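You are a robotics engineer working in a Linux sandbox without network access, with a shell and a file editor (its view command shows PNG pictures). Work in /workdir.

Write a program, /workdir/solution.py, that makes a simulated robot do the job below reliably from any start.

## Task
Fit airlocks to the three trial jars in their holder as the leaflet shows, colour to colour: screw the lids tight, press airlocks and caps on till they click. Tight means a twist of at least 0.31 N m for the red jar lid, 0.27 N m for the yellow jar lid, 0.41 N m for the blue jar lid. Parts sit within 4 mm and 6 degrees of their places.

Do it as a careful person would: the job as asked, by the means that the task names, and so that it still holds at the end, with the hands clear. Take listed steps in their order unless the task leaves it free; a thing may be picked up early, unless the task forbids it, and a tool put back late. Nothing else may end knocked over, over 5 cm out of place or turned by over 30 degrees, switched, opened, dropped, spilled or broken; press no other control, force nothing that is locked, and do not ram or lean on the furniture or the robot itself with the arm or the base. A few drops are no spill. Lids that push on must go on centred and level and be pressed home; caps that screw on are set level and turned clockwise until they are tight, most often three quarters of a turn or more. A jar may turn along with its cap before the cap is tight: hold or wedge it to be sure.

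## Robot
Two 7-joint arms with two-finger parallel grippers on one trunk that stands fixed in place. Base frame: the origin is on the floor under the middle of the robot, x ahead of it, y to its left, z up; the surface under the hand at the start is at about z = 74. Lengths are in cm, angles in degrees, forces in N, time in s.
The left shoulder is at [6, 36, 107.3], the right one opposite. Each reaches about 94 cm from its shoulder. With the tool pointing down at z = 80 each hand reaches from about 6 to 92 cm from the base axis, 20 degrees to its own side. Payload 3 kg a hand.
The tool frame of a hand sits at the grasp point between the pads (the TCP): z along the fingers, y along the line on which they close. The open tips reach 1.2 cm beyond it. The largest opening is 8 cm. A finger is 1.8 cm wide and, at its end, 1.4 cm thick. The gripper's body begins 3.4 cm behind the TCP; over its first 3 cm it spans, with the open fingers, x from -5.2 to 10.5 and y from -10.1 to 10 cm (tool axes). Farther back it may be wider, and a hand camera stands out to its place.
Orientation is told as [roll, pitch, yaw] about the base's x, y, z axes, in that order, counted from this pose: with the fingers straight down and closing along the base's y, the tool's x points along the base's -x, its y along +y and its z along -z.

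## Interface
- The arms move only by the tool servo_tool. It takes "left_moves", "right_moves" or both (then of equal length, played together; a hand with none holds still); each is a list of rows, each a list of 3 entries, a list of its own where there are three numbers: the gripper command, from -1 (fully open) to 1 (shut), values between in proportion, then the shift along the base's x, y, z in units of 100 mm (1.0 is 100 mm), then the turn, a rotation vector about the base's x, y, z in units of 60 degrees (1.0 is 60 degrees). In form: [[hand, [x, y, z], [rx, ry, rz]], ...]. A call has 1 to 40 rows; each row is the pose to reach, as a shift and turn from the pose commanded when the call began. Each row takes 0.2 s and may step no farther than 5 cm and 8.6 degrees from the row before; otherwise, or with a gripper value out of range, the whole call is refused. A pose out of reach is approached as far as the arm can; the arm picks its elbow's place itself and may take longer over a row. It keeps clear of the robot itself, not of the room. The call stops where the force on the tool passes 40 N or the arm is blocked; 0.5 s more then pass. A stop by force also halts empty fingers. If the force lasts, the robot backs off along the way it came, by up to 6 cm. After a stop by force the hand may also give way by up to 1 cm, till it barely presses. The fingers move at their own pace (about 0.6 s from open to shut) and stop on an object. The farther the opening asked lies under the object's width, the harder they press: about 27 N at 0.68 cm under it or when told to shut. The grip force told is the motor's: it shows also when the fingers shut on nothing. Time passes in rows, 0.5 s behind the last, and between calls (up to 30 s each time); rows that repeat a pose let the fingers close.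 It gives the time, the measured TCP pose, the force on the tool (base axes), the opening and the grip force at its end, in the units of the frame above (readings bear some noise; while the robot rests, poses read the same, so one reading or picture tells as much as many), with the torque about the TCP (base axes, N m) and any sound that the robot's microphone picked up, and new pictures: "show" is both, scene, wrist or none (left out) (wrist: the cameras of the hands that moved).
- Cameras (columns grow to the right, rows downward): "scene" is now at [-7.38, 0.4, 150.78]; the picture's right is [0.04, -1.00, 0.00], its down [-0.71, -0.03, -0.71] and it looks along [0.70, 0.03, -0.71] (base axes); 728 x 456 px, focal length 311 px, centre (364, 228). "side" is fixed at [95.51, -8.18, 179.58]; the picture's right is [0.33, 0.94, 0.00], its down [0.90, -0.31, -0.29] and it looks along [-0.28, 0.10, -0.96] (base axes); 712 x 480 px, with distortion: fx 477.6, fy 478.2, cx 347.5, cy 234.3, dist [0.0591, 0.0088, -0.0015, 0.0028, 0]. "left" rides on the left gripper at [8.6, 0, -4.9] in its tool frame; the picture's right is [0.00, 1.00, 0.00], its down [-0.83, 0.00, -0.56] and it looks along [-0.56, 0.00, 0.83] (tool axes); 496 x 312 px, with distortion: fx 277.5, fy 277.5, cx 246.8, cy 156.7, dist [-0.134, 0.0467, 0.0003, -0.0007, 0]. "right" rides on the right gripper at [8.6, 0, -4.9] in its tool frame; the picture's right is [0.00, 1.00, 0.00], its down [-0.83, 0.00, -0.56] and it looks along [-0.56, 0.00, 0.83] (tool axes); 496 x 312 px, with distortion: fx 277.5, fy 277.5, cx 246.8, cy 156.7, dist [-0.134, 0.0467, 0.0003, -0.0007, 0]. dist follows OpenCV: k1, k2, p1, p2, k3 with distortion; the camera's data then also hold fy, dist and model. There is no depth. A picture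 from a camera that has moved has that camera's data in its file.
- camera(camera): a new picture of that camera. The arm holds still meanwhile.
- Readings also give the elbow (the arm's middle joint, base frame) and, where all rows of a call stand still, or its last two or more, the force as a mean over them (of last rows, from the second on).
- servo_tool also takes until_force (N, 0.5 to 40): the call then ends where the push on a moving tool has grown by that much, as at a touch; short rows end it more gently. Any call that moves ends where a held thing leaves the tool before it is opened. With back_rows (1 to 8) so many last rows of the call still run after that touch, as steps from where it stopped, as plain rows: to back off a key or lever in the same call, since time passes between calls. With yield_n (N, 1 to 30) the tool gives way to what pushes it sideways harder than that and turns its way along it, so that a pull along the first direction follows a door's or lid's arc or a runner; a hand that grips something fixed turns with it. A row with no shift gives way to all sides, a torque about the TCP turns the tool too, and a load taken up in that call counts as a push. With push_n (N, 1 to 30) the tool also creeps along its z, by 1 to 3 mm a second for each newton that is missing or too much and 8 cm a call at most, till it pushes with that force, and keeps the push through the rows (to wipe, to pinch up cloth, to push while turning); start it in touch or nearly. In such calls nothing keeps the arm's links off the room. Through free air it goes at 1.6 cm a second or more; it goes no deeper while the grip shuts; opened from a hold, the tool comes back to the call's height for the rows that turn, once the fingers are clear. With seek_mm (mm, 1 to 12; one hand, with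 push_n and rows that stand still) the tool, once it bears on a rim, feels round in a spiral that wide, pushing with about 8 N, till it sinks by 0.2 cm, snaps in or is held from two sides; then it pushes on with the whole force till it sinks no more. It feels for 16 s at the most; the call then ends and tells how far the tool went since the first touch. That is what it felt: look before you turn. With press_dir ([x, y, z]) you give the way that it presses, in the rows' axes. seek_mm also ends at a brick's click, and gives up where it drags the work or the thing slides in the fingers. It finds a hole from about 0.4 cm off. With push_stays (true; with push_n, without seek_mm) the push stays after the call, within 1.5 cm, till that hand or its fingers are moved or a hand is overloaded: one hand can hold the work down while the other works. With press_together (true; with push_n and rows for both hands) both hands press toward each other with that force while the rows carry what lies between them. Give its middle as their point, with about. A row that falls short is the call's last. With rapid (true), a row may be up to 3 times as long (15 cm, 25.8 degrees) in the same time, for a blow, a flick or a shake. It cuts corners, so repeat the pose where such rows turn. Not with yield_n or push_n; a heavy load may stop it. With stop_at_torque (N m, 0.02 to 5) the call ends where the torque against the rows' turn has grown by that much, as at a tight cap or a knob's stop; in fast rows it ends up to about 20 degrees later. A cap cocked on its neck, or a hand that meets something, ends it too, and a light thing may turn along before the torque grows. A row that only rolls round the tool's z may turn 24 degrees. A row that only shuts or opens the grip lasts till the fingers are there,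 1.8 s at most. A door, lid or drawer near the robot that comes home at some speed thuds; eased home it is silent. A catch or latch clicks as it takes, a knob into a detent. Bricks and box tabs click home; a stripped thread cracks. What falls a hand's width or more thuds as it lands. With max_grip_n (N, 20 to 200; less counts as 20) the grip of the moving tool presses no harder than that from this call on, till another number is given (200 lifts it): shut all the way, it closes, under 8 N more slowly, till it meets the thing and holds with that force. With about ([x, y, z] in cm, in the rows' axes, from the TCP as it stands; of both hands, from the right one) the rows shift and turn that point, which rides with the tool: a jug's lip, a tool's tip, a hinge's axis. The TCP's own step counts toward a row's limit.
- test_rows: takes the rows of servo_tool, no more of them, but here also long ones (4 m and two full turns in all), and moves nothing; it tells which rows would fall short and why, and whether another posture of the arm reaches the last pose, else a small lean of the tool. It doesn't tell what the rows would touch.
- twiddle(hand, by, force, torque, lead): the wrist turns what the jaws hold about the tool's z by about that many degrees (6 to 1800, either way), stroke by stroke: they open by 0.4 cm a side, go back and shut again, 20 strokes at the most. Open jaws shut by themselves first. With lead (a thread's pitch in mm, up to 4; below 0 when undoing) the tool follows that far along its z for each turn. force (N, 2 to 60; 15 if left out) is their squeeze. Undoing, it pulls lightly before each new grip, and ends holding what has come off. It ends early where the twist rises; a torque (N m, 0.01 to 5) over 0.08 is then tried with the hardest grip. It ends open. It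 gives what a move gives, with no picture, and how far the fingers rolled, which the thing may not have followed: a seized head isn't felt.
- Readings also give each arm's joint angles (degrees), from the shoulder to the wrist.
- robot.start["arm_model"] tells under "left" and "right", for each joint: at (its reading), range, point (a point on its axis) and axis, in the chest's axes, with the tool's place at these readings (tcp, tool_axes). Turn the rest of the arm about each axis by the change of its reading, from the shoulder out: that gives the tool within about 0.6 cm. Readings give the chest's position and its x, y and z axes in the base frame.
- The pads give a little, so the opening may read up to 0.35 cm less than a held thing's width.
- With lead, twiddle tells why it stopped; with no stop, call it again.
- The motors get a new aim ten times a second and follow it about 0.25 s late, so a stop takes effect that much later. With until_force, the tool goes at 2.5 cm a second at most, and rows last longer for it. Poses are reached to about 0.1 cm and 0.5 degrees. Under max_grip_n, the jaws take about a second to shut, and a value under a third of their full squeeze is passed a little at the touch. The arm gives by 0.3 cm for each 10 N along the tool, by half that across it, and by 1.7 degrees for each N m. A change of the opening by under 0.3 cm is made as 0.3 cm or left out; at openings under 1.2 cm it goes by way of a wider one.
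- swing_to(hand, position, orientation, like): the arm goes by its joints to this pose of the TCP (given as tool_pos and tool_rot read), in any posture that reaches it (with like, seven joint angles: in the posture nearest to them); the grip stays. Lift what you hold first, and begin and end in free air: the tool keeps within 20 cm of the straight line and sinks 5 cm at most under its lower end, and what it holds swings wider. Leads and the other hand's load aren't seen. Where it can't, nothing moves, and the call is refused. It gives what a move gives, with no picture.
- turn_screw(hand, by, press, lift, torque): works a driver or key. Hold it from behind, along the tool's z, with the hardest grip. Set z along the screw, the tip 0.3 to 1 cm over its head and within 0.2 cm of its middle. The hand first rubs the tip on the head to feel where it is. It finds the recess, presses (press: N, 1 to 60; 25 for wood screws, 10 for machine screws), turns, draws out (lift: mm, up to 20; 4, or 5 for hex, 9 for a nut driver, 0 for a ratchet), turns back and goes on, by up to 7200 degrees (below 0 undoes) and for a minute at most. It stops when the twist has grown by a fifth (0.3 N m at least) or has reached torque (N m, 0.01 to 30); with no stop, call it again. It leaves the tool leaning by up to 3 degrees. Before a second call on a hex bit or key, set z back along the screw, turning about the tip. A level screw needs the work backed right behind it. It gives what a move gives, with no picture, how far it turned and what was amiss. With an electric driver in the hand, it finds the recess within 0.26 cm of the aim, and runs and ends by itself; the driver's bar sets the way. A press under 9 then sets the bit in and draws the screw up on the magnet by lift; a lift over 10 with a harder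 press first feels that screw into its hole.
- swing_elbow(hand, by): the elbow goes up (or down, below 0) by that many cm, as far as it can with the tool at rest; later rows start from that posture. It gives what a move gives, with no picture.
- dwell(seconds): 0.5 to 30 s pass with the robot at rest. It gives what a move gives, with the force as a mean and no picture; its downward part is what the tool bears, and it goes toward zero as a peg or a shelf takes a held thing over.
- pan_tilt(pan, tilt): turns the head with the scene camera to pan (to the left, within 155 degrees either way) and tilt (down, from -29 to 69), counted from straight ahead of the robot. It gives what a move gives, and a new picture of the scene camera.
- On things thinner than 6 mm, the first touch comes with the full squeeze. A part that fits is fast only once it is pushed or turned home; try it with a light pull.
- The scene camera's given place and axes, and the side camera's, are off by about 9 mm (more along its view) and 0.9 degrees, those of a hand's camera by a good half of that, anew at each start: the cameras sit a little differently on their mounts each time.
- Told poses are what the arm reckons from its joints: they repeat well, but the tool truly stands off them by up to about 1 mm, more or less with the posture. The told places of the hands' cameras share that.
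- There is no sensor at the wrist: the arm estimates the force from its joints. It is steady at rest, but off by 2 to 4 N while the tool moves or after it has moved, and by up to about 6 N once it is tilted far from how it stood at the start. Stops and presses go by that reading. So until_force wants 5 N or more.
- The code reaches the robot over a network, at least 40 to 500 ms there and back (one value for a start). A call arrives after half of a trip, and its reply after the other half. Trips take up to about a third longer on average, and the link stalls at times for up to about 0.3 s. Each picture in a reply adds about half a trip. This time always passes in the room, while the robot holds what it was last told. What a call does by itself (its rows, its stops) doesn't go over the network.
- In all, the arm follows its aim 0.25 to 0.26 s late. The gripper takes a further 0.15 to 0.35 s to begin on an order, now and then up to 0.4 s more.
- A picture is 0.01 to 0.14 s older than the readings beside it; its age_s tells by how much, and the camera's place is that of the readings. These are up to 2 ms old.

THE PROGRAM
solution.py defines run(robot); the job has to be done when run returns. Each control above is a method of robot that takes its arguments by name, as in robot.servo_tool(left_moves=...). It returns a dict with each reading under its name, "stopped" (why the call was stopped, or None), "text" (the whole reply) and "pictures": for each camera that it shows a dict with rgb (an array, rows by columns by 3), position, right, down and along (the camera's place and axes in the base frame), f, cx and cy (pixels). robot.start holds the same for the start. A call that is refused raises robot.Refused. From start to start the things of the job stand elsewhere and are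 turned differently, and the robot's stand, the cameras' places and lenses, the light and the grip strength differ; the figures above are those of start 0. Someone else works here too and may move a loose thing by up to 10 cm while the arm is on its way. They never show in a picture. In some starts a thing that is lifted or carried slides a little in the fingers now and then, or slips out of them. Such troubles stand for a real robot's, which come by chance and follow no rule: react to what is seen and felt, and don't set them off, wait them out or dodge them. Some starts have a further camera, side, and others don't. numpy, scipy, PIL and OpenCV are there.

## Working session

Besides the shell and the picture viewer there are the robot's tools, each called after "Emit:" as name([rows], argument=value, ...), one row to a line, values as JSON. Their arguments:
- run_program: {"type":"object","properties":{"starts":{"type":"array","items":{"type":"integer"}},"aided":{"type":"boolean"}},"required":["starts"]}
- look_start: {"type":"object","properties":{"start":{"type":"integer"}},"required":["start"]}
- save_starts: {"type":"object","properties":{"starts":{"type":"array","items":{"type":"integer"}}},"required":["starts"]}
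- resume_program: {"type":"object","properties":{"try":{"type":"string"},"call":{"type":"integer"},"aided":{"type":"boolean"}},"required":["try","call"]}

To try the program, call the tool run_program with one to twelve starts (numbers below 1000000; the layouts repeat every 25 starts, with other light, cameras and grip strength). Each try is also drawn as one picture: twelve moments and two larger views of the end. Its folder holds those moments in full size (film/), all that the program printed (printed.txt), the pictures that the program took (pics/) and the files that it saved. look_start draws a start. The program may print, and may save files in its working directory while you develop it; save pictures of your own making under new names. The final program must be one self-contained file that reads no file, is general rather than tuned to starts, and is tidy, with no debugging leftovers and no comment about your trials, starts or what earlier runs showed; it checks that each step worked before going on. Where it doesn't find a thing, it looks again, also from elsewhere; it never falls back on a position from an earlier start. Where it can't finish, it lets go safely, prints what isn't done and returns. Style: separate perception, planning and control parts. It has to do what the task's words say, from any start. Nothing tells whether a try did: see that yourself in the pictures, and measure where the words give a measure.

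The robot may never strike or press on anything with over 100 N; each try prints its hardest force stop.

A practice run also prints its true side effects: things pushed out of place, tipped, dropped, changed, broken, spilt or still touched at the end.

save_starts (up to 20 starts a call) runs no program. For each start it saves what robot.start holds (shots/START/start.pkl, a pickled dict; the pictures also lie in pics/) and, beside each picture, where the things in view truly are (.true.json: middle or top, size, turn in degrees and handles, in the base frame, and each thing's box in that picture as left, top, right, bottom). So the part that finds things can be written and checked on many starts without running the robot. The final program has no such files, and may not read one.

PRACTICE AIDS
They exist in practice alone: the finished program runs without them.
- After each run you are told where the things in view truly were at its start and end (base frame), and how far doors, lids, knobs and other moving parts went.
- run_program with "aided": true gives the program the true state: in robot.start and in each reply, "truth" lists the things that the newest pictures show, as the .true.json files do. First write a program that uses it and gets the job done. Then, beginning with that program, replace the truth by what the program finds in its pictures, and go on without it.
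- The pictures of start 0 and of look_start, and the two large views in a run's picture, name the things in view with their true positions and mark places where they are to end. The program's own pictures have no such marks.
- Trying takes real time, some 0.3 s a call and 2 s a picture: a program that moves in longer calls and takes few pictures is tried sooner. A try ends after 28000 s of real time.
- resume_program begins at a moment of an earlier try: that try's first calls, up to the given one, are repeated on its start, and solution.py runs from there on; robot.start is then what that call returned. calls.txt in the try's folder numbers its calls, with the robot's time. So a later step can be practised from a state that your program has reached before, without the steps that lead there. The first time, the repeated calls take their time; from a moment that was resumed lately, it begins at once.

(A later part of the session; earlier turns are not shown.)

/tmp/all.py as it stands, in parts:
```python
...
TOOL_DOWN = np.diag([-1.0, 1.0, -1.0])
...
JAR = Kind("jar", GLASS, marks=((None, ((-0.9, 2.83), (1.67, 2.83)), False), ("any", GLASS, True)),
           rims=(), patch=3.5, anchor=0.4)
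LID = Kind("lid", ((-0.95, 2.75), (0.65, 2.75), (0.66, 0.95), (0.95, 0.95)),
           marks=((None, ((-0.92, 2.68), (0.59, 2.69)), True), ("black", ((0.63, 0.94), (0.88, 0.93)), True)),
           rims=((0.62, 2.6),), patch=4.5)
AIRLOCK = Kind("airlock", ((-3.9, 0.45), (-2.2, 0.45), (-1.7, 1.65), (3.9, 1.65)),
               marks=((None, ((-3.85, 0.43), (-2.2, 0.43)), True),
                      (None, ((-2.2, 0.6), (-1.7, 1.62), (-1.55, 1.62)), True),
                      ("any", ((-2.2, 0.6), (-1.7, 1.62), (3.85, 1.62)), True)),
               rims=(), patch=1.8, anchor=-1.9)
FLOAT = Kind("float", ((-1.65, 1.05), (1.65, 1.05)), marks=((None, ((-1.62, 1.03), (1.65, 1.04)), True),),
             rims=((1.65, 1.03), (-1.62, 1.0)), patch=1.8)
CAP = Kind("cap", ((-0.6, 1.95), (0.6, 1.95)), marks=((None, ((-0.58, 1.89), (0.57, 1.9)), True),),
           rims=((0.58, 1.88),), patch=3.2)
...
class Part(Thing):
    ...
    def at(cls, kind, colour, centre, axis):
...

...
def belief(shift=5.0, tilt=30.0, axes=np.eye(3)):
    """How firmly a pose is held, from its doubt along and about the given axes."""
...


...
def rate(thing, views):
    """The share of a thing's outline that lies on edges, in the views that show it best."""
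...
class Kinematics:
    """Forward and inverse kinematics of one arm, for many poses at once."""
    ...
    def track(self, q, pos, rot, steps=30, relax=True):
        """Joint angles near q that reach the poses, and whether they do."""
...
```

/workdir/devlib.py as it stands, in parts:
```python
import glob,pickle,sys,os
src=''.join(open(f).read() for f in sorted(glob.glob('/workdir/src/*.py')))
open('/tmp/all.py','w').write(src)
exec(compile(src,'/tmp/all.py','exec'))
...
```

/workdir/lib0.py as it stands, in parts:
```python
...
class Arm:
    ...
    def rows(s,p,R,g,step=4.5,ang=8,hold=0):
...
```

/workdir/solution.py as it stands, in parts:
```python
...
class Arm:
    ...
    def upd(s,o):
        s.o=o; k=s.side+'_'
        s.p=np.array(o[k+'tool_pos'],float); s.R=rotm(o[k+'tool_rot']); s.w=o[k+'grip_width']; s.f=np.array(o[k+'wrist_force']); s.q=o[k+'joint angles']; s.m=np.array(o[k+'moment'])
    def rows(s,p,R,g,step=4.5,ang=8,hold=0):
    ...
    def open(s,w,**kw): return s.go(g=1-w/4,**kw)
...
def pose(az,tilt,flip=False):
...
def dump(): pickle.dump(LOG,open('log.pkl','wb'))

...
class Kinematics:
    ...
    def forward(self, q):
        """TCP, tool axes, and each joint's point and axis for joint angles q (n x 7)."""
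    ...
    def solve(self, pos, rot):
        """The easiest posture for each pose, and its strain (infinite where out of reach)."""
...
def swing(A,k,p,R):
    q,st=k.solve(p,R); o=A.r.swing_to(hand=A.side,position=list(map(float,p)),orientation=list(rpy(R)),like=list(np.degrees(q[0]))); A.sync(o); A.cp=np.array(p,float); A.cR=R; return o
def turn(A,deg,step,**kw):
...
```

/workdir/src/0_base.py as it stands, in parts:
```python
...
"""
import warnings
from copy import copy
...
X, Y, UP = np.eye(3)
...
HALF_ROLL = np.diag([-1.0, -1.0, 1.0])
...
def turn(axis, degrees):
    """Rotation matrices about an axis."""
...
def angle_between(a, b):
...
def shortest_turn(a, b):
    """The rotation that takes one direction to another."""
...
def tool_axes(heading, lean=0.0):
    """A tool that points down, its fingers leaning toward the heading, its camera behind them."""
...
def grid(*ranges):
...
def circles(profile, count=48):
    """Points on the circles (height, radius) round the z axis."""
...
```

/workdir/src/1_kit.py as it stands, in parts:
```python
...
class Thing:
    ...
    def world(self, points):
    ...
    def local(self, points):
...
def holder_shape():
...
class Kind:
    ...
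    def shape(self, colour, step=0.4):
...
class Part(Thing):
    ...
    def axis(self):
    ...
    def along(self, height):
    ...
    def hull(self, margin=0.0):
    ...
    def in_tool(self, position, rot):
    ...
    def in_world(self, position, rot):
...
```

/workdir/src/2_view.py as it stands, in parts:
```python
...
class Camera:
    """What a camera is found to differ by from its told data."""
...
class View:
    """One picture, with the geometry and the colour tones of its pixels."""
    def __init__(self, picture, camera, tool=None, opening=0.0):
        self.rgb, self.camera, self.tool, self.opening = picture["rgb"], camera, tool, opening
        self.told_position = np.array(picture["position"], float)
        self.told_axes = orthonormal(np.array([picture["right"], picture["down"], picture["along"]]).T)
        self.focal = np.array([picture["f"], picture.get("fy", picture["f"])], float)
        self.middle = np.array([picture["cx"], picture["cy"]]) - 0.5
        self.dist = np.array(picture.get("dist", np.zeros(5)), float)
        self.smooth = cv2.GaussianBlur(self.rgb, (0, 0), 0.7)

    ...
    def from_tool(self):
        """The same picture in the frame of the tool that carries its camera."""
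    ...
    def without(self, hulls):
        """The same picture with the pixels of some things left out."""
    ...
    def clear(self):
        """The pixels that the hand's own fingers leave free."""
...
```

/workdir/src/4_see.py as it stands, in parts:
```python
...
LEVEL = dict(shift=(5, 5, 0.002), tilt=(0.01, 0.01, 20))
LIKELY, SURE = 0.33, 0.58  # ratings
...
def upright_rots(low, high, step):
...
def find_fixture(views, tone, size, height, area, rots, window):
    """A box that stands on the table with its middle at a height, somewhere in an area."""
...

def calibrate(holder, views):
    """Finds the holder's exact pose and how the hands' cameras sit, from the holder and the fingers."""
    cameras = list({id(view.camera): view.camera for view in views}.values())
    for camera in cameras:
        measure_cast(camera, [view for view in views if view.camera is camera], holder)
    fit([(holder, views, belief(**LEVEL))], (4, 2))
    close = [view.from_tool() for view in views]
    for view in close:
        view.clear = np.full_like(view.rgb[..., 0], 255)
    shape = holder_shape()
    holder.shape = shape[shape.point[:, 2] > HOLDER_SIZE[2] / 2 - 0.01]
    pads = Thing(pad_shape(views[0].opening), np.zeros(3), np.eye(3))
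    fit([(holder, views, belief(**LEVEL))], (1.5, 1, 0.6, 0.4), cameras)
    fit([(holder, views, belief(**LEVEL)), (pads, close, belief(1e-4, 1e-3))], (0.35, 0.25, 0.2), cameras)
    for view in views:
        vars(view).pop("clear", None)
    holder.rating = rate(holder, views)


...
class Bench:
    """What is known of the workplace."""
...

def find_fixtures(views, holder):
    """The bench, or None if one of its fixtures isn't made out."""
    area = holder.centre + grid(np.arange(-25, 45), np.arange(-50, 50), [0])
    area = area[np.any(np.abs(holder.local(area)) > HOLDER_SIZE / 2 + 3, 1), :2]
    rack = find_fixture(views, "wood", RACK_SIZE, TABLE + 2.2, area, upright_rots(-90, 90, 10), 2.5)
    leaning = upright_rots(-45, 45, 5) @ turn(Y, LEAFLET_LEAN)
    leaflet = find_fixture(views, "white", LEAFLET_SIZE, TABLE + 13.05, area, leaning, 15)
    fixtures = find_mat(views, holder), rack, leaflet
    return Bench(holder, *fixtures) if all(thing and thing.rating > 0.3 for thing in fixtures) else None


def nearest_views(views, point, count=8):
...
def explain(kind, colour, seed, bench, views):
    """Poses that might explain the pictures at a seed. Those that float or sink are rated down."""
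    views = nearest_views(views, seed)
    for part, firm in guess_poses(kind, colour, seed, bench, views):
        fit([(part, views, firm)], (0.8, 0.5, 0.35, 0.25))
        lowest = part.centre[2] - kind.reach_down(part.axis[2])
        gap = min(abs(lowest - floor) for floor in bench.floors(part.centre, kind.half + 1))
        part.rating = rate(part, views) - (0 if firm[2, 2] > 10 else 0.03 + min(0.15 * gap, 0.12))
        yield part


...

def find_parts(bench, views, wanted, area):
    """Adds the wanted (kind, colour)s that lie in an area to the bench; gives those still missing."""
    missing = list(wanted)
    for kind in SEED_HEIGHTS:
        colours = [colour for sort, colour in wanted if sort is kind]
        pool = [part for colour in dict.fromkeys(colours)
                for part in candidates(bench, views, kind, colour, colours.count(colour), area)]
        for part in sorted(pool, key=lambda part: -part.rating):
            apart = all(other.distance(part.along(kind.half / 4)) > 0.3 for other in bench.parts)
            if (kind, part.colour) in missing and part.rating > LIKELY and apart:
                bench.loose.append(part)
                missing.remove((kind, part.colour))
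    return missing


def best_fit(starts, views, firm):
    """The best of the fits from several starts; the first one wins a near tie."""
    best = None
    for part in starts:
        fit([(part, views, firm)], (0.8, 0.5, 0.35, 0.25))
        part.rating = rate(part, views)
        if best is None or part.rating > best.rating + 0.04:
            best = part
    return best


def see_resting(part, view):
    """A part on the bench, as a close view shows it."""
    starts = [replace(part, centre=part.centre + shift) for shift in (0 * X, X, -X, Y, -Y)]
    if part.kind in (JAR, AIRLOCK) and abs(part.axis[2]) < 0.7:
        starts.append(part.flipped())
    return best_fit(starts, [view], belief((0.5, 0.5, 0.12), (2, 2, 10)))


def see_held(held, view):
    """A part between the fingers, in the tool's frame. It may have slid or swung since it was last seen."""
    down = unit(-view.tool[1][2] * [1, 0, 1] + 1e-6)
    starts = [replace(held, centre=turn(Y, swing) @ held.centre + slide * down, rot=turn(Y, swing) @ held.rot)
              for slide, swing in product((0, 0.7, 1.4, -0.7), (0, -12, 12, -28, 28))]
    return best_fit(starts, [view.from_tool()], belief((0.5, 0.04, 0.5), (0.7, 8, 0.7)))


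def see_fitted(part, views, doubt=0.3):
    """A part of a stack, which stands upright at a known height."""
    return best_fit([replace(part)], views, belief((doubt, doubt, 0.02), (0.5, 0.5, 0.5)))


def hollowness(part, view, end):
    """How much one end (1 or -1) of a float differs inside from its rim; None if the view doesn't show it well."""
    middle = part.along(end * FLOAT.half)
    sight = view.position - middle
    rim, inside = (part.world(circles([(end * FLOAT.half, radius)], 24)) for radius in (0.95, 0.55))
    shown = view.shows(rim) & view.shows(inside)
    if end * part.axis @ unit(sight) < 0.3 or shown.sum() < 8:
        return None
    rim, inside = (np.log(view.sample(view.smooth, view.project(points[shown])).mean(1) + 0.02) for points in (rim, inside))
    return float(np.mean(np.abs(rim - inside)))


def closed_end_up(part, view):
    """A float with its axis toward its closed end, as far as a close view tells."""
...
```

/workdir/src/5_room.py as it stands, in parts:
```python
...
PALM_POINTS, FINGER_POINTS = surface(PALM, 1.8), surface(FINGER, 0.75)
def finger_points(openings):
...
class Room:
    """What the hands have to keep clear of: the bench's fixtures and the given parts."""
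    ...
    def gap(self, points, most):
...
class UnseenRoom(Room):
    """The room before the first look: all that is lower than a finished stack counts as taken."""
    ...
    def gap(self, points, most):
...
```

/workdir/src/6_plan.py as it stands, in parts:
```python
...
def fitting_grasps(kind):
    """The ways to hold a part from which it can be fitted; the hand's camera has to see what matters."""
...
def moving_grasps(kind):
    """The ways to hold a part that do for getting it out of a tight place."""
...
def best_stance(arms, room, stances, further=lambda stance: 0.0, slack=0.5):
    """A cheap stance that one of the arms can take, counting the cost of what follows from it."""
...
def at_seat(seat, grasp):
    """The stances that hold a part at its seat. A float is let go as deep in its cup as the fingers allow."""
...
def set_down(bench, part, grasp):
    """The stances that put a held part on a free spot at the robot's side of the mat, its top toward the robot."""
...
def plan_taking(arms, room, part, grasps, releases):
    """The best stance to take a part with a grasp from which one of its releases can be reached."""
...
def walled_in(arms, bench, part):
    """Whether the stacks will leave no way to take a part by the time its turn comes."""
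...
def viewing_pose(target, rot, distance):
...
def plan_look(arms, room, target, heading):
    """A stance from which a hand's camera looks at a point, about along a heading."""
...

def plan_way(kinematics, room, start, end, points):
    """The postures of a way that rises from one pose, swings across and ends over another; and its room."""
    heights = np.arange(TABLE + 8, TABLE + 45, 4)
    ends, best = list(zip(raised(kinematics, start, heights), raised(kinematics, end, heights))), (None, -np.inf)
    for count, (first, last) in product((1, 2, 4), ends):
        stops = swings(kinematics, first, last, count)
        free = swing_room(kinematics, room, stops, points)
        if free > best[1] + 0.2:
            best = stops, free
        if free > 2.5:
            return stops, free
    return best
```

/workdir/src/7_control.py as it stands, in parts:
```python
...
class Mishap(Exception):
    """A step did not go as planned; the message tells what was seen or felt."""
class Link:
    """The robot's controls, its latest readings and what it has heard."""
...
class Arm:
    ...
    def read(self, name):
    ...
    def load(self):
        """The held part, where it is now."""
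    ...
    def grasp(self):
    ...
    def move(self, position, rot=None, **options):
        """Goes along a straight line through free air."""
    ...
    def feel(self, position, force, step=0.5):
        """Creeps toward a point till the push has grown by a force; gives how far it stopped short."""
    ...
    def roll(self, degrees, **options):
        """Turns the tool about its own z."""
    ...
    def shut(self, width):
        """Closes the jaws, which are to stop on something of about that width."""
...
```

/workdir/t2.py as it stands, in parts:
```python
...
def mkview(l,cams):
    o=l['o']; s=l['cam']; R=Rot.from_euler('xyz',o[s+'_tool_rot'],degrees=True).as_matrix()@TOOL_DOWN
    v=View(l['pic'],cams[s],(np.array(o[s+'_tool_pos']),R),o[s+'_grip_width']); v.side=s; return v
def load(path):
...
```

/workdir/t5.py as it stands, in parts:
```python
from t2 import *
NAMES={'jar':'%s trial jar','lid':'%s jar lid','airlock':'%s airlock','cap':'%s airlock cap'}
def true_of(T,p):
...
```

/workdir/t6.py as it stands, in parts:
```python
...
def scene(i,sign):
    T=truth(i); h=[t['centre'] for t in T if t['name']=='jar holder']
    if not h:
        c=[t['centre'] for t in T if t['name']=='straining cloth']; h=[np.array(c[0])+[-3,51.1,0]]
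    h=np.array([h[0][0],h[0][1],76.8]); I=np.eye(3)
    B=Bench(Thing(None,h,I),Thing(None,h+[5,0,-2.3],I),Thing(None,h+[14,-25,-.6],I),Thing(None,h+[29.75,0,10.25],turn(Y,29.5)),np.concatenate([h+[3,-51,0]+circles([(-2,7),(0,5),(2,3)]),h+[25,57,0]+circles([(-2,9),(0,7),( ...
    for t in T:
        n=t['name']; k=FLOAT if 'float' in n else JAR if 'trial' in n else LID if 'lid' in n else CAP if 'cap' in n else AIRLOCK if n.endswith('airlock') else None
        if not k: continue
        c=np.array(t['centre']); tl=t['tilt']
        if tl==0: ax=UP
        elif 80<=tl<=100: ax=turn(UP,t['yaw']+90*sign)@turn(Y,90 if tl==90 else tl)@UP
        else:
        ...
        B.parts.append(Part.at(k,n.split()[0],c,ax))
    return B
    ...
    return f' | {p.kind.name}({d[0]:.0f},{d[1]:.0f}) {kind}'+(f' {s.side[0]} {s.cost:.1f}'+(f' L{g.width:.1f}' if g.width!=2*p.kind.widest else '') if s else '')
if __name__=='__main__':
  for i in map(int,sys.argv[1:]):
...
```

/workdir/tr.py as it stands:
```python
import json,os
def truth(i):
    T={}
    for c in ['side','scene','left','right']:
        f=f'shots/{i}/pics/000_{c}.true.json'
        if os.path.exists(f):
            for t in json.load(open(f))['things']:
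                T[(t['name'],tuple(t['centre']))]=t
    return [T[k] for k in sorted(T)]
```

```bash
cd /workdir && cat > src/8_cell.py <<'E'


# ======================================================================== control: getting about and looking

# Views of the right hand, mirrored for the left: target in the holder's frame, heading, lean, distance.
OVERVIEW = (((0, 0, 1.8), -60, -10, 29), ((0, 0, 1.8), 0, -15, 30), ((15, -6, -2), 0, 3, 35),
            ((0, 0, 1.8), 70, 10, 31), ((0, 0, 1.8), 150, -25, 31), ((14, -30, -2), 170, -28, 34),
            ((18, -24, -2), 65, 8, 35), ((20, -27, -2), 0, 0, 36), ((-3, -28, -2), 0, -10, 36))
PARKING = np.array([36.0, 56.0, 108.0])  # of the left hand


class Cell:
    """The two arms at the bench."""

    def __init__(self, robot):
        self.link = Link(robot)
        self.arms = {side: Arm(self.link, side) for side in SIDES}
        self.models = {side: arm.kinematics for side, arm in self.arms.items()}
        self.head = Camera()
        self.bench = None

    def room(self, but=None):
        return Room(self.bench, [part for part in self.bench.parts if part is not but]) if self.bench else UnseenRoom()

    def travel(self, arm, position, rot, joints=None):
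        """Rises, swings across and comes down to a pose."""
        if joints is None:
            (joints,), (strain,) = arm.kinematics.solve(position, rot)
            if np.isinf(strain):
                raise Mishap(f"the {arm.side} hand can't reach {position.round()}")
        near = np.linalg.norm(position - arm.position) < 2.5 and np.abs(joints - arm.joints).max() < 0.3
        if not near:
            points = np.vstack([PALM_POINTS, finger_points(arm.opening)] + ([arm.held.hull()] if arm.held else []))
            stops, free = plan_way(arm.kinematics, self.room(), (arm.position, arm.rot, arm.joints),
                                   (position, rot, joints), points)
            if free < 0.5:
                raise Mishap(f"no clear way for the {arm.side} hand to {position.round()}")
            rise = arm.kinematics.forward(stops[0])[0][0, 2] - arm.position[2]
            if rise > 0.7:
                arm.move(arm.position + rise * UP)
            for stop in stops[1:]:
                arm.swing(stop)
        if near or np.linalg.norm(position - arm.position) > 0.3:
            arm.move(position, rot)

    def park(self, arm):
        place = PARKING * [1, SIDES[arm.side], 1]
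        if np.linalg.norm(arm.position - place) > 3:
            self.travel(arm, place, tool_axes(0))

    def alone(self, side):
        """An arm, once the other one is out of its way."""
        for other in self.arms.values():
            if other.side != side:
                self.park(other)
        return self.arms[side]

    def stand_by(self, stance):
        """Takes the stance's arm to where its way in begins."""
        arm = self.alone(stance.side)
        self.travel(arm, stance.position + stance.back, stance.rot, stance.joints)
        return arm

    def spot_holder(self):
        """The holder, roughly, from the head's camera."""
        for arm in self.arms.values():
            self.park(arm)
        for pan, tilt in ((0, 45), (0, 36), (20, 42), (-20, 42)):
            view = View(self.link.call("pan_tilt", pan=pan, tilt=tilt)["pictures"]["scene"], self.head)
            holder = find_fixture([view], "wood", HOLDER_SIZE, TABLE + MAT_SIZE[2] + HOLDER_SIZE[2] / 2,
                                  grid(np.arange(35, 95), np.arange(-45, 45)), upright_rots(-90, 90, 10), 8)
            if holder and holder.rating > LIKELY:
                return holder
        raise Mishap("the holder isn't to be seen")

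    def overview(self, holder, aside):
        """Pictures of the whole bench from both hands, their headings turned aside by some degrees."""
        views = []
        for side, sign in SIDES.items():
            arm = self.alone(side)
            arm.open()
            for target, heading, lean, distance in OVERVIEW:
                rot = holder.rot @ tool_axes(aside - sign * heading, lean)
                with suppress(Mishap):
                    self.travel(arm, viewing_pose(holder.world(np.multiply(target, [1, -sign, 1])), rot, distance), rot)
                    views.append(arm.look())
        return views

    def look_round(self, target, headings=(0, 90, 180, 270)):
        """Pictures of a spot from several sides, with the hand that is nearer to it as far as that will do."""
        nearer = min(self.arms.values(), key=lambda arm: np.linalg.norm(arm.position - target)).side
        views = []
        for heading in headings:
            stance = plan_look({nearer: self.models[nearer]}, self.room(), target, heading)
            if stance:
                with suppress(Mishap):
                    arm = self.stand_by(stance)
                    arm.open()
                    views.append(arm.look())
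        return views

    def survey(self, aside=0):
        """Finds the fixtures and checks the stacks; forgets the loose parts. Gives the pictures."""
        holder = self.bench.holder if self.bench and not aside else self.spot_holder()
        views = self.overview(holder, aside)
        if len(views) < len(OVERVIEW):
            raise Mishap("too few pictures of the bench could be taken")
        if self.bench:
            follow_holder(self.bench, holder, views)
            self.bench.loose = []
        else:
            calibrate(holder, views)
            self.bench = find_fixtures(views, holder) if holder.rating > SURE else None
        if not self.bench:
            raise Mishap("the holder, the mat, the rack and the leaflet weren't all made out")
        return views
E
cat >> src/4_see.py <<'E'


def follow_holder(bench, guess, views):
    """Finds the holder anew near a guess, takes the stacks along, and strikes off the parts that have left them."""
    old, holder = bench.holder, replace(bench.holder, centre=guess.centre, rot=guess.rot)
    fit([(holder, views, belief(**LEVEL))], (3, 1.5, 0.6, 0.3))
    if rate(holder, views) < LIKELY:
        return
    bench.holder = holder
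    for stack in bench.stacks.values():
        for part in stack:
            part.centre = holder.world(old.local(part.centre))
        while stack and see_fitted(stack[-1], nearest_views(views, stack[-1].centre)).rating < 0.25:
            stack.pop()
E
cat > src/9_job.py <<'E'


# ======================================================================== control: handling the parts

ENTERED = {JAR: 0.7, LID: 0.85, AIRLOCK: 0.8, FLOAT: 0.5, CAP: 0.6}  # a part this near its seat has passed the rim
TAPS = np.vstack([np.zeros(3), circles([(0, 0.24)], 6)[[0, 3, 1, 4, 2, 5]]])
PITCH, STROKE = 0.4, 290  # of the lids' thread; of the wrist


class Gone(Mishap):
    """A loose part isn't where it was last seen."""


def look_at_loose(cell, arm, part):
    """Updates a part that the hand stands over; tells whether the plan to take it still holds."""
    view = arm.look()
    seen = see_resting(part, view)
    if seen.rating < LIKELY:
        raise Gone(f"the {part} isn't where it was")
    if part.kind is FLOAT:
        seen = closed_end_up(seen, view)
    same = np.linalg.norm(seen.centre - part.centre) < 0.7 and angle_between(seen.axis, part.axis) < 12
    part.centre, part.rot = seen.centre, shortest_turn(part.axis, seen.axis) @ part.rot
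    return same


def take(cell, part, stance):
    """Picks a part up and gives the arm; None where a closer look calls for another plan."""
    cell.arms[stance.side].open(stance.opening)
    arm = cell.stand_by(stance)
    position, rot = part.local(stance.position), part.rot.T @ stance.rot
    if not look_at_loose(cell, arm, part):
        return None
    position, rot = part.world(position), part.rot @ rot
    arm.move(position + 0.6 * stance.back, rot)
    try:
        if arm.feel(position, 10) > 0.45:
            raise Mishap(f"the hand met something on its way to the {part}")
        arm.shut(stance.grasp.width)
    except Mishap as mishap:
        arm.open(stance.opening)
        arm.move(position + stance.back)
        raise Gone(mishap) from None
    held = part.in_tool(arm.position, arm.rot)
    arm.held = replace(held, centre=held.centre * [1, 0, 1]) if stance.grasp.width == 2 * part.kind.widest else held
    cell.bench.loose.remove(part)
    arm.move(arm.position + 4 * UP)
    return arm


def look_at_held(arm):
    view = arm.look()
    seen = see_held(arm.held, view)
    if seen.rating > LIKELY:
        arm.held = closed_end_up(seen, view.from_tool()) if seen.kind is FLOAT else seen
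    return view


def let_go(arm, stance):
    """Opens the hand and draws it back; gives the part where it was left."""
    part = arm.load
    arm.open(stance.opening)
    arm.move(arm.position + stance.back)
    return part


def put_aside(cell, arm):
    look_at_held(arm)
    stance = best_stance({arm.side: arm.kinematics}, cell.room(), set_down(cell.bench, arm.held, arm.grasp))
    if not stance:
        raise Mishap(f"there is no place to put the {arm.held} down")
    cell.travel(arm, stance.position + 3 * UP, stance.rot, stance.joints)
    arm.feel(stance.position - 0.4 * UP, 6, 0.4)
    cell.bench.loose.append(let_go(arm, stance))


def look_at_stack(cell, colour, view):
    """Updates the thing that the next part of a stack goes on."""
    below = [part for part in cell.bench.stacks[colour] if part.kind is not FLOAT]
    if below:
        seen = see_fitted(below[-1], [view])
        if seen.rating > LIKELY:
            below[-1].centre = seen.centre
    else:
        seen = cell.bench.holder
        fit([(seen, [view], belief((0.1, 0.1, 0.002), (0.01, 0.01, 0.2)))], (0.6, 0.3))
        seen.rating = rate(seen, [view])
    if seen.rating < 0.2:
        raise Mishap(f"the {colour} stack isn't as it was left")


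def wound_back(arm, stance):
    """The same stance with the wrist turned back as far as it goes, ready to screw a lid on."""
    model, joints = arm.kinematics, stance.joints.copy()
    joints[6] = (model.low[6] + 0.25, model.high[6] - 0.25)[int(model.forward(joints)[3][0, 6, 2] > 0)]
    spin = model.forward(joints)[1][0] @ stance.rot.T
    spin = shortest_turn(spin @ UP, UP) @ spin
    middle = stance.position + stance.rot @ arm.held.centre
    return replace(stance, position=middle + spin @ (stance.position - middle), rot=spin @ stance.rot, joints=joints)


def line_up(cell, arm, colour):
    """Brings the held part over its seat, by pictures that show both. Gives the stance that seats it."""
    kind, stance = arm.held.kind, None
    for _ in range(5):
        if not stance:
            stance = best_stance({arm.side: arm.kinematics}, cell.room(), at_seat(cell.bench.seat(kind, colour), arm.grasp))
            if not stance:
                raise Mishap(f"the {arm.held} can't be fitted as it is held")
            stance = wound_back(arm, stance) if kind is LID else stance
            cell.stand_by(stance)
            rise = (stance.position + stance.rot @ arm.held.centre - cell.bench.seat(kind, colour).centre)[2]
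        look_at_stack(cell, colour, look_at_held(arm).without([arm.load.hull(0.1)]))
        tilt = angle_between(arm.load.axis, UP)
        rot = shortest_turn(arm.load.axis, UP) @ arm.rot
        position = cell.bench.seat(kind, colour).centre + rise * UP - rot @ arm.held.centre
        if tilt > 7 or np.linalg.norm(position - stance.position) > 1.0:
            stance = None
            continue
        settled = tilt < 2.5 and np.linalg.norm((position - arm.position)[:2]) < 0.3
        stance = replace(stance, position=position, rot=rot)
        if settled:
            return stance, TOUCH[kind] - rise
        arm.move(position + stance.back - UP, rot)
    raise Mishap(f"the {arm.held} can't be lined up with its seat")


def lower_in(cell, arm, colour):
    """Lowers the held part into its seat, tapping round about where it meets a rim. Gives the stance."""
    kind = arm.held.kind
    for spread in (1, 1.9):
        stance, touch = line_up(cell, arm, colour)
        for tap in TAPS[int(spread > 1):] * spread:
            arm.move(stance.position + tap + (touch + 0.45) * UP, stance.rot)
            arm.feel(stance.position + tap - (kind is not FLOAT) * 0.3 * UP, 7, 0.3)
            if arm.position[2] - stance.position[2] < ENTERED[kind]:
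                return stance
            arm.move(np.r_[arm.position[:2], stance.position[2] + touch + 0.45])
        arm.move(stance.position + stance.back)
    raise Mishap(f"the {arm.held} doesn't go into its seat")


def screw_down(arm):
    """Turns the held lid, stroke by stroke, till it sinks no more and the jar turns along."""
    lid, sunk = arm.held, 0.0
    for stroke in range(4):
        if stroke:
            position = arm.position
            arm.open(7.4)
            arm.roll(-STROKE)
            arm.move(position)
            arm.shut(2 * LID.widest)
            arm.held = lid
        height = arm.position[2]
        arm.roll(STROKE, push_n=9)
        step = height - arm.position[2]
        sunk += step
        if sunk > 0.5 or (sunk > 0.3 and step < 0.5 * PITCH * STROKE / 360):
            return
    if sunk < 0.2:
        raise Mishap(f"the {lid} doesn't take its thread")


def press_home(arm):
    """Presses the held part down till it clicks."""
    for force in (22, 28, 34):
        if arm.link.sounds:
            return
        arm.feel(arm.position - 1.6 * UP, force, 0.08)
    if not arm.link.sounds:
        raise Mishap(f"the {arm.held} doesn't click")


def fit_held(cell, arm, colour):
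    """Fits the held part to a stack, and looks whether it sits as it should."""
    kind = arm.held.kind
    cell.link.sounds.clear()
    stance = lower_in(cell, arm, colour)
    if kind is LID:
        screw_down(arm)
    elif kind in (AIRLOCK, CAP):
        press_home(arm)
    let_go(arm, stance)
    seat = cell.bench.seat(kind, colour)
    seen = best_fit([replace(seat)], [arm.look()], belief(0.3, 3))
    if seen.rating < 0.25 or np.linalg.norm(seen.centre - seat.centre) > 0.7:
        raise Mishap(f"the {seen} isn't seen in its place")
    seat.centre[:2] = seen.centre[:2]
    cell.bench.stacks[colour].append(seat)


def twist_tight(upper, lower, lid, ahead):
    """Turns a lid in small steps against the hand that holds its jar, till both feel enough twist."""
    def turned(degrees):
        return turn(UP, degrees) @ ahead @ tool_axes(180, 18)

    def twist():
        return (upper.read("moment")[2] - lower.read("moment")[2]) / 2

    position, need = lid.centre + 0.5 * UP, TIGHT[lid.colour]
    for _ in range(16):
        upper.move(position + 1.5 * UP, turned(20))
        if upper.feel(position, 10) > 0.4:
            raise Mishap(f"the hand met something on its way to the {lid}")
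        upper.shut(2 * LID.widest)
        idle, felt = twist(), [0.0] * 6
        for degrees in range(15, -26, -5):
            upper.move(position, turned(degrees))
            felt.append(twist() - idle)
            if np.mean(felt[-2:]) > need + 0.15 or np.mean(felt[-6:]) > need + 0.05:
                return
        upper.open(7.4)
    raise Mishap(f"the {lid} doesn't get tight")


def tighten(cell, colour):
    """Holds a jar from the side with the right hand and tightens its lid with the left."""
    upper, lower, ahead = cell.arms["left"], cell.arms["right"], cell.bench.holder.rot
    lid = cell.bench.stacks[colour][-1]
    for arm in (upper, lower):
        arm.open(7.4)
    cell.travel(upper, lid.centre + 6.5 * UP, turn(UP, 20) @ ahead @ tool_axes(180, 18))
    look_at_stack(cell, colour, upper.look())
    before, grip = (lid.centre + ahead @ offset for offset in ([-10, 0, 0.5], [-0.7, 0, -2.5]))
    cell.travel(lower, before, ahead @ tool_axes(0, 90) @ HALF_ROLL)
    lower.move(grip - 4.5 * ahead[:, 0])
    try:
        if lower.feel(grip, 10) > 0.4:
            raise Mishap(f"the hand met something on its way to the {colour} jar")
        lower.shut(2 * JAR.widest)
        twist_tight(upper, lower, lid, ahead)
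    finally:
        for arm in (upper, lower):
            arm.open(7.4)
        upper.move(upper.position + 6 * UP)
        lower.move(before)


# ======================================================================== the job

STEPS = (JAR, LID, "tighten", AIRLOCK, FLOAT, CAP)
PATIENCE = 5  # mishaps that one step of one stack may have


class Job:
    """Takes the three stacks through the leaflet's steps, all of them through one step before the next."""

    def __init__(self, robot):
        self.cell = Cell(robot)
        self.tight = set()  # lids
        self.mishaps = Counter()
        self.surveys = 0
        self.in_reach = set()  # parts that the stacks won't wall in

    @property
    def bench(self):
        return self.cell.bench

    def step_of(self, colour):
        stack = self.bench.stacks[colour] if self.bench else []
        return len(stack) + any(part in self.tight for part in stack)

    def open_steps(self):
        """The next step of each stack that is neither finished nor given up."""
        steps = {colour: self.step_of(colour) for colour in COLOURS}
        return {colour: step for colour, step in steps.items()
                if step < len(STEPS) and self.mishaps[colour, step] < PATIENCE}

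    def missing(self):
        """The (kind, colour)s that are neither fitted nor known to lie somewhere."""
        kit = Counter((kind, "white" if kind is FLOAT else colour) for kind in SEATS for colour in COLOURS)
        return list((kit - Counter((part.kind, part.colour) for part in self.bench.parts)).elements())

    def survey(self):
        """Looks at the whole bench, each time from somewhat other places, and farther afield for what is missing."""
        self.surveys += 1
        views = self.cell.survey(aside=(0, 14, -14)[(self.surveys - 1) % 3])
        area = self.bench.holder.world(grid(np.arange(-34, 42, 0.6), np.arange(-66, 66, 0.6), [0]))[:, :2]
        if find_parts(self.bench, views, self.missing(), area):
            for spot in self.bench.holder.world(grid((-18, 16), (40, 12, -12, -40), [-2])):
                views += self.cell.look_round(spot, (0, 120, 240))
            find_parts(self.bench, views, self.missing(), area)

    def search_near(self, point):
        """Looks for the missing parts round a point, and then everywhere."""
        steps = np.arange(-15, 15, 0.6)
        views = self.cell.look_round(np.r_[point[:2], TABLE + 2])
        if len(views) < 2 or find_parts(self.bench, views, self.missing(), point[:2] + grid(steps, steps)):
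            self.survey()

    def plan_move(self, parts):
        """The first of the parts that can be taken and put aside, and the stance for it."""
        for part in parts:
            stance = plan_taking(self.cell.models, self.cell.room(part), part, moving_grasps(part.kind),
                                 partial(set_down, self.bench, part))
            if stance:
                return part, stance, None
        return None

    def plan(self, kind, colours):
        """What to take next, the stance for it, and the stack that it goes to (None: it is put aside)."""
        cell, bench = self.cell, self.bench
        later = [part for part in bench.loose if STEPS.index(part.kind) > STEPS.index(kind) and part not in self.in_reach]
        self.in_reach.update(part for part in later if not walled_in(cell.models, bench, part))
        early = self.plan_move(part for part in later if part not in self.in_reach)
        if early:
            return early
        parts = [part for part in bench.loose if part.kind is kind and part.colour in (*colours, "white")]
        parts.sort(key=lambda part: (abs(part.axis[2]) > 0.95, -round(part.centre[2]), part.centre[1]))
        for part in parts:
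            colour = part.colour if kind is not FLOAT else min(
                colours, key=lambda colour: np.linalg.norm(bench.seat(kind, colour).centre - part.centre))
            stance = plan_taking(cell.models, cell.room(part), part, fitting_grasps(kind),
                                 partial(at_seat, bench.seat(kind, colour)))
            if stance:
                return part, stance, colour
        neighbours = [other for other in bench.loose if other not in parts
                      and any(np.linalg.norm(other.centre - part.centre) < 11 for part in parts)]
        return self.plan_move(parts + neighbours)

    def carry(self, kind, colours):
        """Moves one part, to its stack or aside."""
        plan = self.plan(kind, colours)
        if not plan:
            raise Mishap(f"no {kind.name} for the {' or '.join(colours)} stack is found and in reach")
        part, stance, colour = plan
        self.working_on = [colour] if colour else colours
        try:
            arm = take(self.cell, part, stance)
        except Gone as gone:
            print(gone)
            self.count_mishap(0.4)
            self.bench.loose.remove(part)
            return self.search_near(part.centre)
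        if arm and colour:
            fit_held(self.cell, arm, colour)
        elif arm:
            put_aside(self.cell, arm)
        if not (arm and colour):
            self.count_mishap(0.2)

    def count_mishap(self, weight=1.0):
        for colour in self.working_on:
            self.mishaps[colour, self.step_of(colour)] += weight

    def free_hands(self):
        """Puts down what the hands hold, and opens them."""
        for arm in self.cell.arms.values():
            with suppress(Mishap):
                if arm.held:
                    arm.move(arm.position + 3 * UP)
                    put_aside(self.cell, arm)
            with suppress(Mishap):
                if arm.held:
                    arm.feel(arm.position - 15 * UP, 6)
                arm.open()

    def work(self):
        unsure = True
        while steps := self.open_steps():
            first = min(steps.values())
            colours = self.working_on = [colour for colour, step in steps.items() if step == first]
            try:
                if unsure:
                    self.survey()
                    unsure = False
                elif STEPS[first] == "tighten":
                    self.working_on = colours[:1]
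                    tighten(self.cell, colours[0])
                    self.tight.add(self.bench.stacks[colours[0]][-1])
                else:
                    self.carry(STEPS[first], colours)
            except Mishap as mishap:
                print(mishap)
                self.count_mishap()
                self.free_hands()
                unsure = True

    def finish(self):
        self.free_hands()
        for arm in self.cell.arms.values():
            with suppress(Mishap):
                self.cell.park(arm)
        for colour in COLOURS:
            left = [getattr(step, "name", "lid's tightening") for step in STEPS[self.step_of(colour):]]
            print(f"{colour} stack:", f"not done: {', '.join(left)}" if left else "done")


def run(robot):
    job = Job(robot)
    try:
        job.work()
    finally:
        job.finish()
E
sed -i 's/^import warnings$/import warnings\nfrom collections import Counter\nfrom contextlib import suppress/' src/0_base.py
cat > dev.py <<'E'


# ---------------------------------------------------------------- DEV ONLY
import pickle, time, traceback, sys
np.set_printoptions(suppress=True, linewidth=220, precision=2)
class D:
    f=None; truth={}; floats=[]; recs=[]; n=0; t=0; t0=time.time(); c0=time.process_time(); job=None; views=[]; depth=0
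def log(*a):
    if D.f is None: D.f=open('dev.txt','w')
    print(f'[{D.n} {D.t:.0f}s w{time.time()-D.t0:.0f}]',*a,file=D.f,flush=True)
_print=print
def print(*a,**k):
    if 'file' not in k: log('PRINT',*a)
    _print(*a,**k)
NAMES={'jar':'%s trial jar','lid':'%s jar lid','airlock':'%s airlock','cap':'%s airlock cap'}
def note_truth(o):
    T=o.get('truth')
    if not T: return
    fl=[t for t in T if 'float' in t['name']]
    D.floats=fl+[t for t in D.floats if all(np.linalg.norm(np.subtract(t['centre'],u['centre']))>1.5 for u in fl)][:max(0,6-len(fl))]
    for t in T: t['n']=D.n; D.truth[t['name']]=t
def tru(p):
    if p.kind is FLOAT: return min(D.floats,key=lambda t:np.linalg.norm(t['centre']-p.centre)+.001*(D.n-t['n']),default=None)
    return D.truth.get(NAMES[p.kind.name]%p.colour)
def desc(p):
    t=tru(p); s=f'{p} r{p.rating:.2f} at {p.centre} t{angle_between(p.axis,UP):.1f}'
    return s+(f' ERR{p.centre-t["centre"]} t{t["tilt"]}'+('' if t['n']==D.n else f' (old {t["n"]})') if t else '')
_call=Link.call
def call(self,control,**a):
    try: o=_call(self,control,**a)
    except Mishap as e: log('REFUSED',e); raise
    D.n+=1; D.t=o.get('time_s',D.t); note_truth(o)
    if o.get('heard'): log('heard',o['heard'])
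    if o.get('stopped') and 'as was asked' not in o['stopped']: log('stopped',control,o['stopped'][:160])
    if control=='swing_to':
        e=np.abs(np.array(o[a['hand']+'_joint angles'])-a['like'])
        if e.max()>12: log('swing posture differs',np.round(a['like']),o[a['hand']+'_joint angles'])
    return o
Link.call=call
def pack(v):
    return dict(png=cv2.imencode('.png',v.rgb)[1],cam=(v.camera.offset.copy(),v.camera.cast.copy()),tool=v.tool,opening=v.opening,
                g={k:getattr(v,k) for k in('told_position','told_axes','focal','middle','dist')})
def pp(p): return (p.kind.name,p.colour,p.centre.copy(),p.rot.copy(),p.rating)
_look=Arm.look
def look(self):
    v=_look(self); v.idx=len(D.views); D.views.append(dict(pack(v),side=self.side,n=D.n,truth=self.link.reading.get('truth'))); return v
Arm.look=look
def wrap(name,after,owner=None):
    g=globals(); f=getattr(owner,name) if owner else g[name]
    def w(*a,**k):
        c=time.process_time(); r=f(*a,**k)
        try: after(r,time.process_time()-c,*a,**k)
        except Exception: log('DEVERR',traceback.format_exc()[-300:])
        return r
    setattr(owner,name,w) if owner else g.__setitem__(name,w)
def rec(tag,prior,r,v): D.recs.append((tag,pp(prior),pp(r),v.idx))
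wrap('see_resting',lambda r,c,p,v:(rec('rest',p,r,v),log(f' rest v{v.idx}',desc(r),'moved',r.centre-p.centre,f'{angle_between(r.axis,p.axis):.0f}')))
wrap('see_held',lambda r,c,p,v:(rec('held',p,r,v),log(f' held v{v.idx}',desc(r.in_world(*v.tool)),'moved',r.centre-p.centre,f'{angle_between(r.axis,p.axis):.1f} w{v.opening}')))
wrap('see_fitted',lambda r,c,p,V,*a:(rec('fitted',p,r,V[0]),log(f' base v{V[0].idx}',desc(r),'moved',r.centre-p.centre)) if V else 0)
wrap('hollowness',lambda r,c,p,v,end:log(f' hollow v{v.idx} end{end} {r:.2f}') if r is not None else 0)
def _bf(r,c,starts,V,firm):
    if sys._getframe(2).f_code.co_name=='fit_held': rec('check',r,r,V[0]); log(f' check v{V[0].idx}',desc(r))
wrap('best_fit',_bf)
wrap('find_parts',lambda r,c,B,V,W,area:log(f'find_parts {c:.0f}s v{V[0].idx}..{V[-1].idx} missing',[(k.name,c) for k,c in r],*['\n      '+desc(p) for p in B.loose if (p.kind,p.colour) in W]))
wrap('calibrate',lambda r,c,h,V:log(f'calibrate {len(V)} views r{h.rating:.2f}',h.centre,D.truth.get('jar holder',{}).get('centre')))
wrap('find_fixtures',lambda r,c,V,h:log('fixtures',r and [(round(t.rating,2),h.local(t.centre)) for t in(r.mat,r.rack,r.leaflet)]))
def _plan(r,c,job,kind,colours):
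    save_state()
    if r:
        p,s,col=r; log(f'PLAN {c:.1f}s {p} -> {col} {s.side} cost {s.cost:.2f} open {s.opening:.1f} w{s.grasp.width:.1f} off {s.grasp.offset} slant {angle_between(s.grasp.rot[:,2],-UP):.0f} lean {angle_between(s.rot[:,2],-UP):.0f}')
    else: log(f'PLAN {c:.1f}s none')
wrap('plan',_plan,Job)
wrap('plan_way',lambda r,c,*a:log(f' way {c:.1f}s free {r[1]:.1f} n{0 if r[0] is None else len(r[0])-1}') if r[1]<2.5 or c>.7 or len(r[0])>2 else 0)
wrap('feel',lambda r,c,arm,pos,force,*a:log(f'  feel {force} short {r:.2f}',arm.position,'F',arm.read('wrist_force'),arm.held and desc(arm.load)),Arm)
wrap('shut',lambda r,c,arm,w:log(f'  shut {arm.width:.2f}/{w:.2f} F{arm.read("grip_force")}'),Arm)
wrap('roll',lambda r,c,arm,d,**k:log(f'  roll {d}',arm.position,'q7',arm.read('joint angles')[6],arm.read('moment'),*[(n,t['centre'][2],t['yaw']) for n,t in D.truth.items() if t['n']==D.n and ('jar' in n) and np.linalg.norm((t['centre']-arm.position)[:2])<2]) if k else 0,Arm)
def _mv(r,c,arm,*a,**k):
    if sys._getframe(2).f_code.co_name=='twist_tight':
        R=arm.link.reading; log('  tw',R['left_moment'][2],R['right_moment'][2],R['left_wrist_force'],*[t['yaw'] for n,t in sorted(D.truth.items()) if t['n']==D.n and 'jar' in n and 'holder' not in n and np.linalg.norm((t['centre']-arm.position)[:2])<2])
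wrap('move',_mv,Arm)
def state():
    J=D.job; B=J.bench
    return dict(n=D.n,fix=[(t.centre,t.rot) for t in(B.holder,B.mat,B.rack,B.leaflet)],loose=[pp(p) for p in B.loose],stacks={c:[pp(p) for p in s] for c,s in B.stacks.items()},
                tight=[p.colour for p in J.tight],cams={s:(a.camera.offset,a.camera.cast) for s,a in J.cell.arms.items()},reading={k:v for k,v in J.cell.link.reading.items() if k not in('pictures','text','truth')},
                commands={s:a.command for s,a in J.cell.arms.items()})
D.states=[]
def save_state(): D.states.append(state())
_tighten=tighten
def tighten(cell,colour): save_state(); log('TIGHTEN',colour); _tighten(cell,colour)
KINDS={k.name:k for k in SEATS}
def unp(t): k=KINDS[t[0]]; return Part(k.shape(t[1]),t[2].copy(),t[3].copy(),t[4],k,t[1])
def bench_of(S):
    hs=holder_shape(); shapes=[hs[hs.point[:,2]>HOLDER_SIZE[2]/2-.01],None,None,None]
    return Bench(*[Thing(s,*f) for s,f in zip(shapes,S['fix'])],[unp(t) for t in S['loose']],{c:[unp(t) for t in s] for c,s in S['stacks'].items()})
RESUME=None
def run(robot):
    note_truth(robot.start)
    if RESUME:
        S=pickle.loads(RESUME); robot.start.update({**S['reading'],**robot.start}) ; D.n=S['n']
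    job=D.job=Job(robot)
    if RESUME:
        job.cell.bench=B=bench_of(S); job.tight={B.stacks[c][1] for c in S['tight']}; job.surveys=1; sv=job.survey
        for s,a in job.cell.arms.items(): a.camera.offset,a.camera.cast=S['cams'][s]; a.command=S['commands'][s]
        job.survey=lambda:setattr(job,'survey',sv)
    try: job.work()
    except Exception: print(traceback.format_exc()[-1500:])
    finally:
        try: job.finish()
        finally:
            pickle.dump(dict(views=D.views,recs=D.recs,states=D.states),open('log.pkl','wb')); log('END cpu',round(time.process_time()-D.c0))
E
cat > build.sh <<'E'
#!/bin/bash
# build.sh [dev [extra.py]]
cd /workdir; cat src/*.py > solution.py
[ "$1" = dev ] && cat dev.py >> solution.py
[ -n "$2" ] && cat $2 >> solution.py
python3 -m py_compile solution.py && wc -l solution.py
E
chmod +x build.sh; ./build.sh dev
```

```text
2024 solution.py
```

```bash
cd /workdir && wc -l src/* dev.py && cat > mock.py <<'E'
"""kinematic dry run of the job on the true layouts: python3 mock.py sign i..."""
import sys,time,glob,pickle
src=''.join(open(f).read() for f in sorted(glob.glob('/workdir/src/*.py')))
open('/tmp/all.py','w').write(src); exec(compile(src,'/tmp/all.py','exec'))
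np.set_printoptions(suppress=True,linewidth=200,precision=1)
from tr import truth
def scene(i,sign):
    T=truth(i); h=[t['centre'] for t in T if t['name']=='jar holder']
    if not h:
        c=[t['centre'] for t in T if t['name']=='straining cloth']; h=[np.array(c[0])+[-3,51.1,0]]
    h=np.array([h[0][0],h[0][1],76.8]); I=np.eye(3)
    B=Bench(Thing(None,h,I),Thing(None,h+[5,0,-2.3],I),Thing(None,h+[14,-25,-.6],I),Thing(None,h+[29.75,0,10.25],turn(Y,29.5)))
    for t in T:
        n=t['name']; k=FLOAT if 'float' in n else JAR if 'trial' in n else LID if 'lid' in n else CAP if 'cap' in n else AIRLOCK if n.endswith('airlock') else None
        if not k: continue
        c=np.array(t['centre']); tl=t['tilt']
        if tl==0: ax=UP
        elif 80<=tl<=100: ax=turn(UP,t['yaw']+90*sign)@turn(Y,90 if tl==90 else tl)@UP
        else:
            A=[turn(UP,a)@turn(Y,tl)@UP for a in range(0,360,10)]; R=Room(B,[])
            ax=max(A,key=lambda a:R.gap(Part.at(k,'red',c,a).hull()[None],1)[0])
        B.loose.append(Part.at(k,n.split()[0],c,ax))
    return B
class Robot:
    class Refused(Exception): pass
    def __init__(s,i):
        s.start=pickle.load(open(f'shots/{i}/start.pkl','rb')); s.K={k:Kinematics(s.start,k) for k in SIDES}; s.r={k:v for k,v in s.start.items() if k!='pictures'}; s.n=0; s.notes=[]
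        s.q={k:np.radians(s.start[k+'_joint angles']) for k in SIDES}
    def out(s,k):
        p,R=s.K[k].forward(s.q[k])[:2]; s.n+=1
        with warnings.catch_warnings(action='ignore'): s.r.update({k+'_tool_pos':p[0],k+'_tool_rot':Rot.from_matrix(R[0]@TOOL_DOWN).as_euler('xyz',degrees=True),k+'_joint angles':np.degrees(s.q[k]),'stopped':None})
        return dict(s.r)
    def swing_to(s,hand,position,orientation,like): s.q[hand]=np.radians(like); return s.out(hand)
    def servo_tool(s,left_moves=None,right_moves=None,**o):
        k='left' if left_moves else 'right'; rows=left_moves or right_moves; K=s.K[k]; p,R=K.forward(s.q[k])[:2]
        assert len(rows)<=40; last=np.zeros((2,3))
        for g,d,r in rows:
            now=np.array([d,r]); a,b=np.linalg.norm(now-last,axis=1); assert a<=.5 and b<=(24 if a<1e-9 else 8.6)/60 and -1<=g<=1,(a,b); last=now
        for g,d,r in rows[len(rows)%3::3]+rows[-1:]:
            q,ok=K.track(s.q[k][None],p+np.array(d)*10,Rot.from_rotvec(np.array(r)*60,degrees=True).as_matrix()@R,5,False); s.q[k]=q[0]
        if not ok[0]: s.notes.append(f'short {k} {np.degrees(q[0]).round()} {sys._getframe(4).f_code.co_name}')
        if g<1: s.r[k+'_grip_width']=(1-g)*4
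        return s.out(k)
class V:
    def without(s,*a): return s
    def from_tool(s): return s
Arm.look=lambda s:V()
def _shut(s,w): s.command=1.; s.width=s.link.robot.r[s.side+'_grip_width']=s.link.reading[s.side+'_grip_width']=w
Arm.shut=_shut
see_resting=see_held=see_fitted=lambda p,*a:replace(p,rating=1); best_fit=lambda S,*a:replace(S[0],rating=1); closed_end_up=lambda p,v:p
fit=lambda *a:0; rate=lambda *a:1; press_home=lambda a:0
def screw_down(arm): arm.roll(STROKE)
def twist_tight(upper,lower,lid,ahead):
    for a in(20,0,-25): upper.move(lid.centre+.5*UP,turn(UP,a)@ahead@tool_axes(180,18))
def main():
  sign=int(sys.argv[1])
  for i in map(int,sys.argv[2:]):
    R=Robot(i); J=Job(R); B=scene(i,sign); out=[]; t0=time.time(); tp=[0]
    def survey():
        if not J.cell.bench:
            n=len(J.cell.overview(B.holder,0)); J.cell.bench=B
            if n<18: out.append(f'views {n}')
    J.survey=survey; pl=J.plan
    def plan(k,c):
        t=time.time(); r=pl(k,c); tp[0]+=time.time()-t
        if r and (r[2] is None or r[1].cost>2.5):
            d=B.holder.local(r[0].centre); out.append(f'{"" if r[2] else "STAGE "}{r[0].kind.name}({d[0]:.0f},{d[1]:.0f}) {r[1].cost:.1f}'+(' L' if r[1].grasp.width!=2*r[0].kind.widest else ''))
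        if not r: J.mishaps.update({(x,J.step_of(x)):9 for x in c})
        return r
    J.plan=plan; globals()['print']=lambda *a:out.append(' '.join(map(str,a))) if 'done'!=a[-1] else 0
    J.work(); J.finish(); del globals()['print']
    print(i,sign,f'{time.time()-t0:.0f}s plan {tp[0]:.0f}s calls {R.n}',' | '.join(out+R.notes)[:700],flush=True)
if __name__=='__main__': main()
E
export OMP_NUM_THREADS=1 OPENBLAS_NUM_THREADS=1; (python3 mock.py 1 21 23 & python3 mock.py 1 16 2; wait) 2>&1 | tail -30
```

```text
   84 src/0_base.py
  223 src/1_kit.py
  112 src/2_view.py
  150 src/3_fit.py
  272 src/4_see.py
  169 src/5_room.py
  256 src/6_plan.py
  138 src/7_control.py
  116 src/8_cell.py
  394 src/9_job.py
  110 dev.py
 2024 total
    J.work(); J.finish(); del globals()['print']
    ~~~~~~^^
  File "/tmp/all.py", line 1892, in work
    self.carry(STEPS[first], colours)
    ~~~~~~~~~~^^^^^^^^^^^^^^^^^^^^^^^
  File "/tmp/all.py", line 1843, in carry
    plan = self.plan(kind, colours)
  File "/workdir/mock.py", line 65, in plan
    t=time.time(); r=pl(k,c); tp[0]+=time.time()-t
                     ~~^^^^^
  File "/tmp/all.py", line 1825, in plan
    early = self.plan_move(part for part in later if part not in self.in_reach)
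  File "/tmp/all.py", line 1814, in plan_move
    stance = plan_taking(self.cell.models, self.cell.room(part), part, moving_grasps(part.kind),
                         partial(set_down, self.bench, part))
  File "/tmp/all.py", line 1199, in plan_taking
    return best_stance(arms, room, from_above(part, grasps), lambda stance: cost_of_release(stance.grasp, stance.side))
  File "/tmp/all.py", line 1143, in best_stance
    stance.cost += further(stance)
                   ~~~~~~~^^^^^^^^
  File "/tmp/all.py", line 1199, in <lambda>
    return best_stance(arms, room, from_above(part, grasps), lambda stance: cost_of_release(stance.grasp, stance.side))
                                                                            ~~~~~~~~~~~~~~~^^^^^^^^^^^^^^^^^^^^^^^^^^^
  File "/tmp/all.py", line 1196, in cost_of_release
    stance = best_stance({side: arms[side]}, room, releases(grasp))
                                                   ~~~~~~~~^^^^^^^
  File "/tmp/all.py", line 1186, in set_down
    for axis, cost in axes * (crowding > 8):
                      ~~~~~^~~~~~~~~~~~~~~~
TypeError: can't multiply sequence by non-int of type 'numpy.bool'
```

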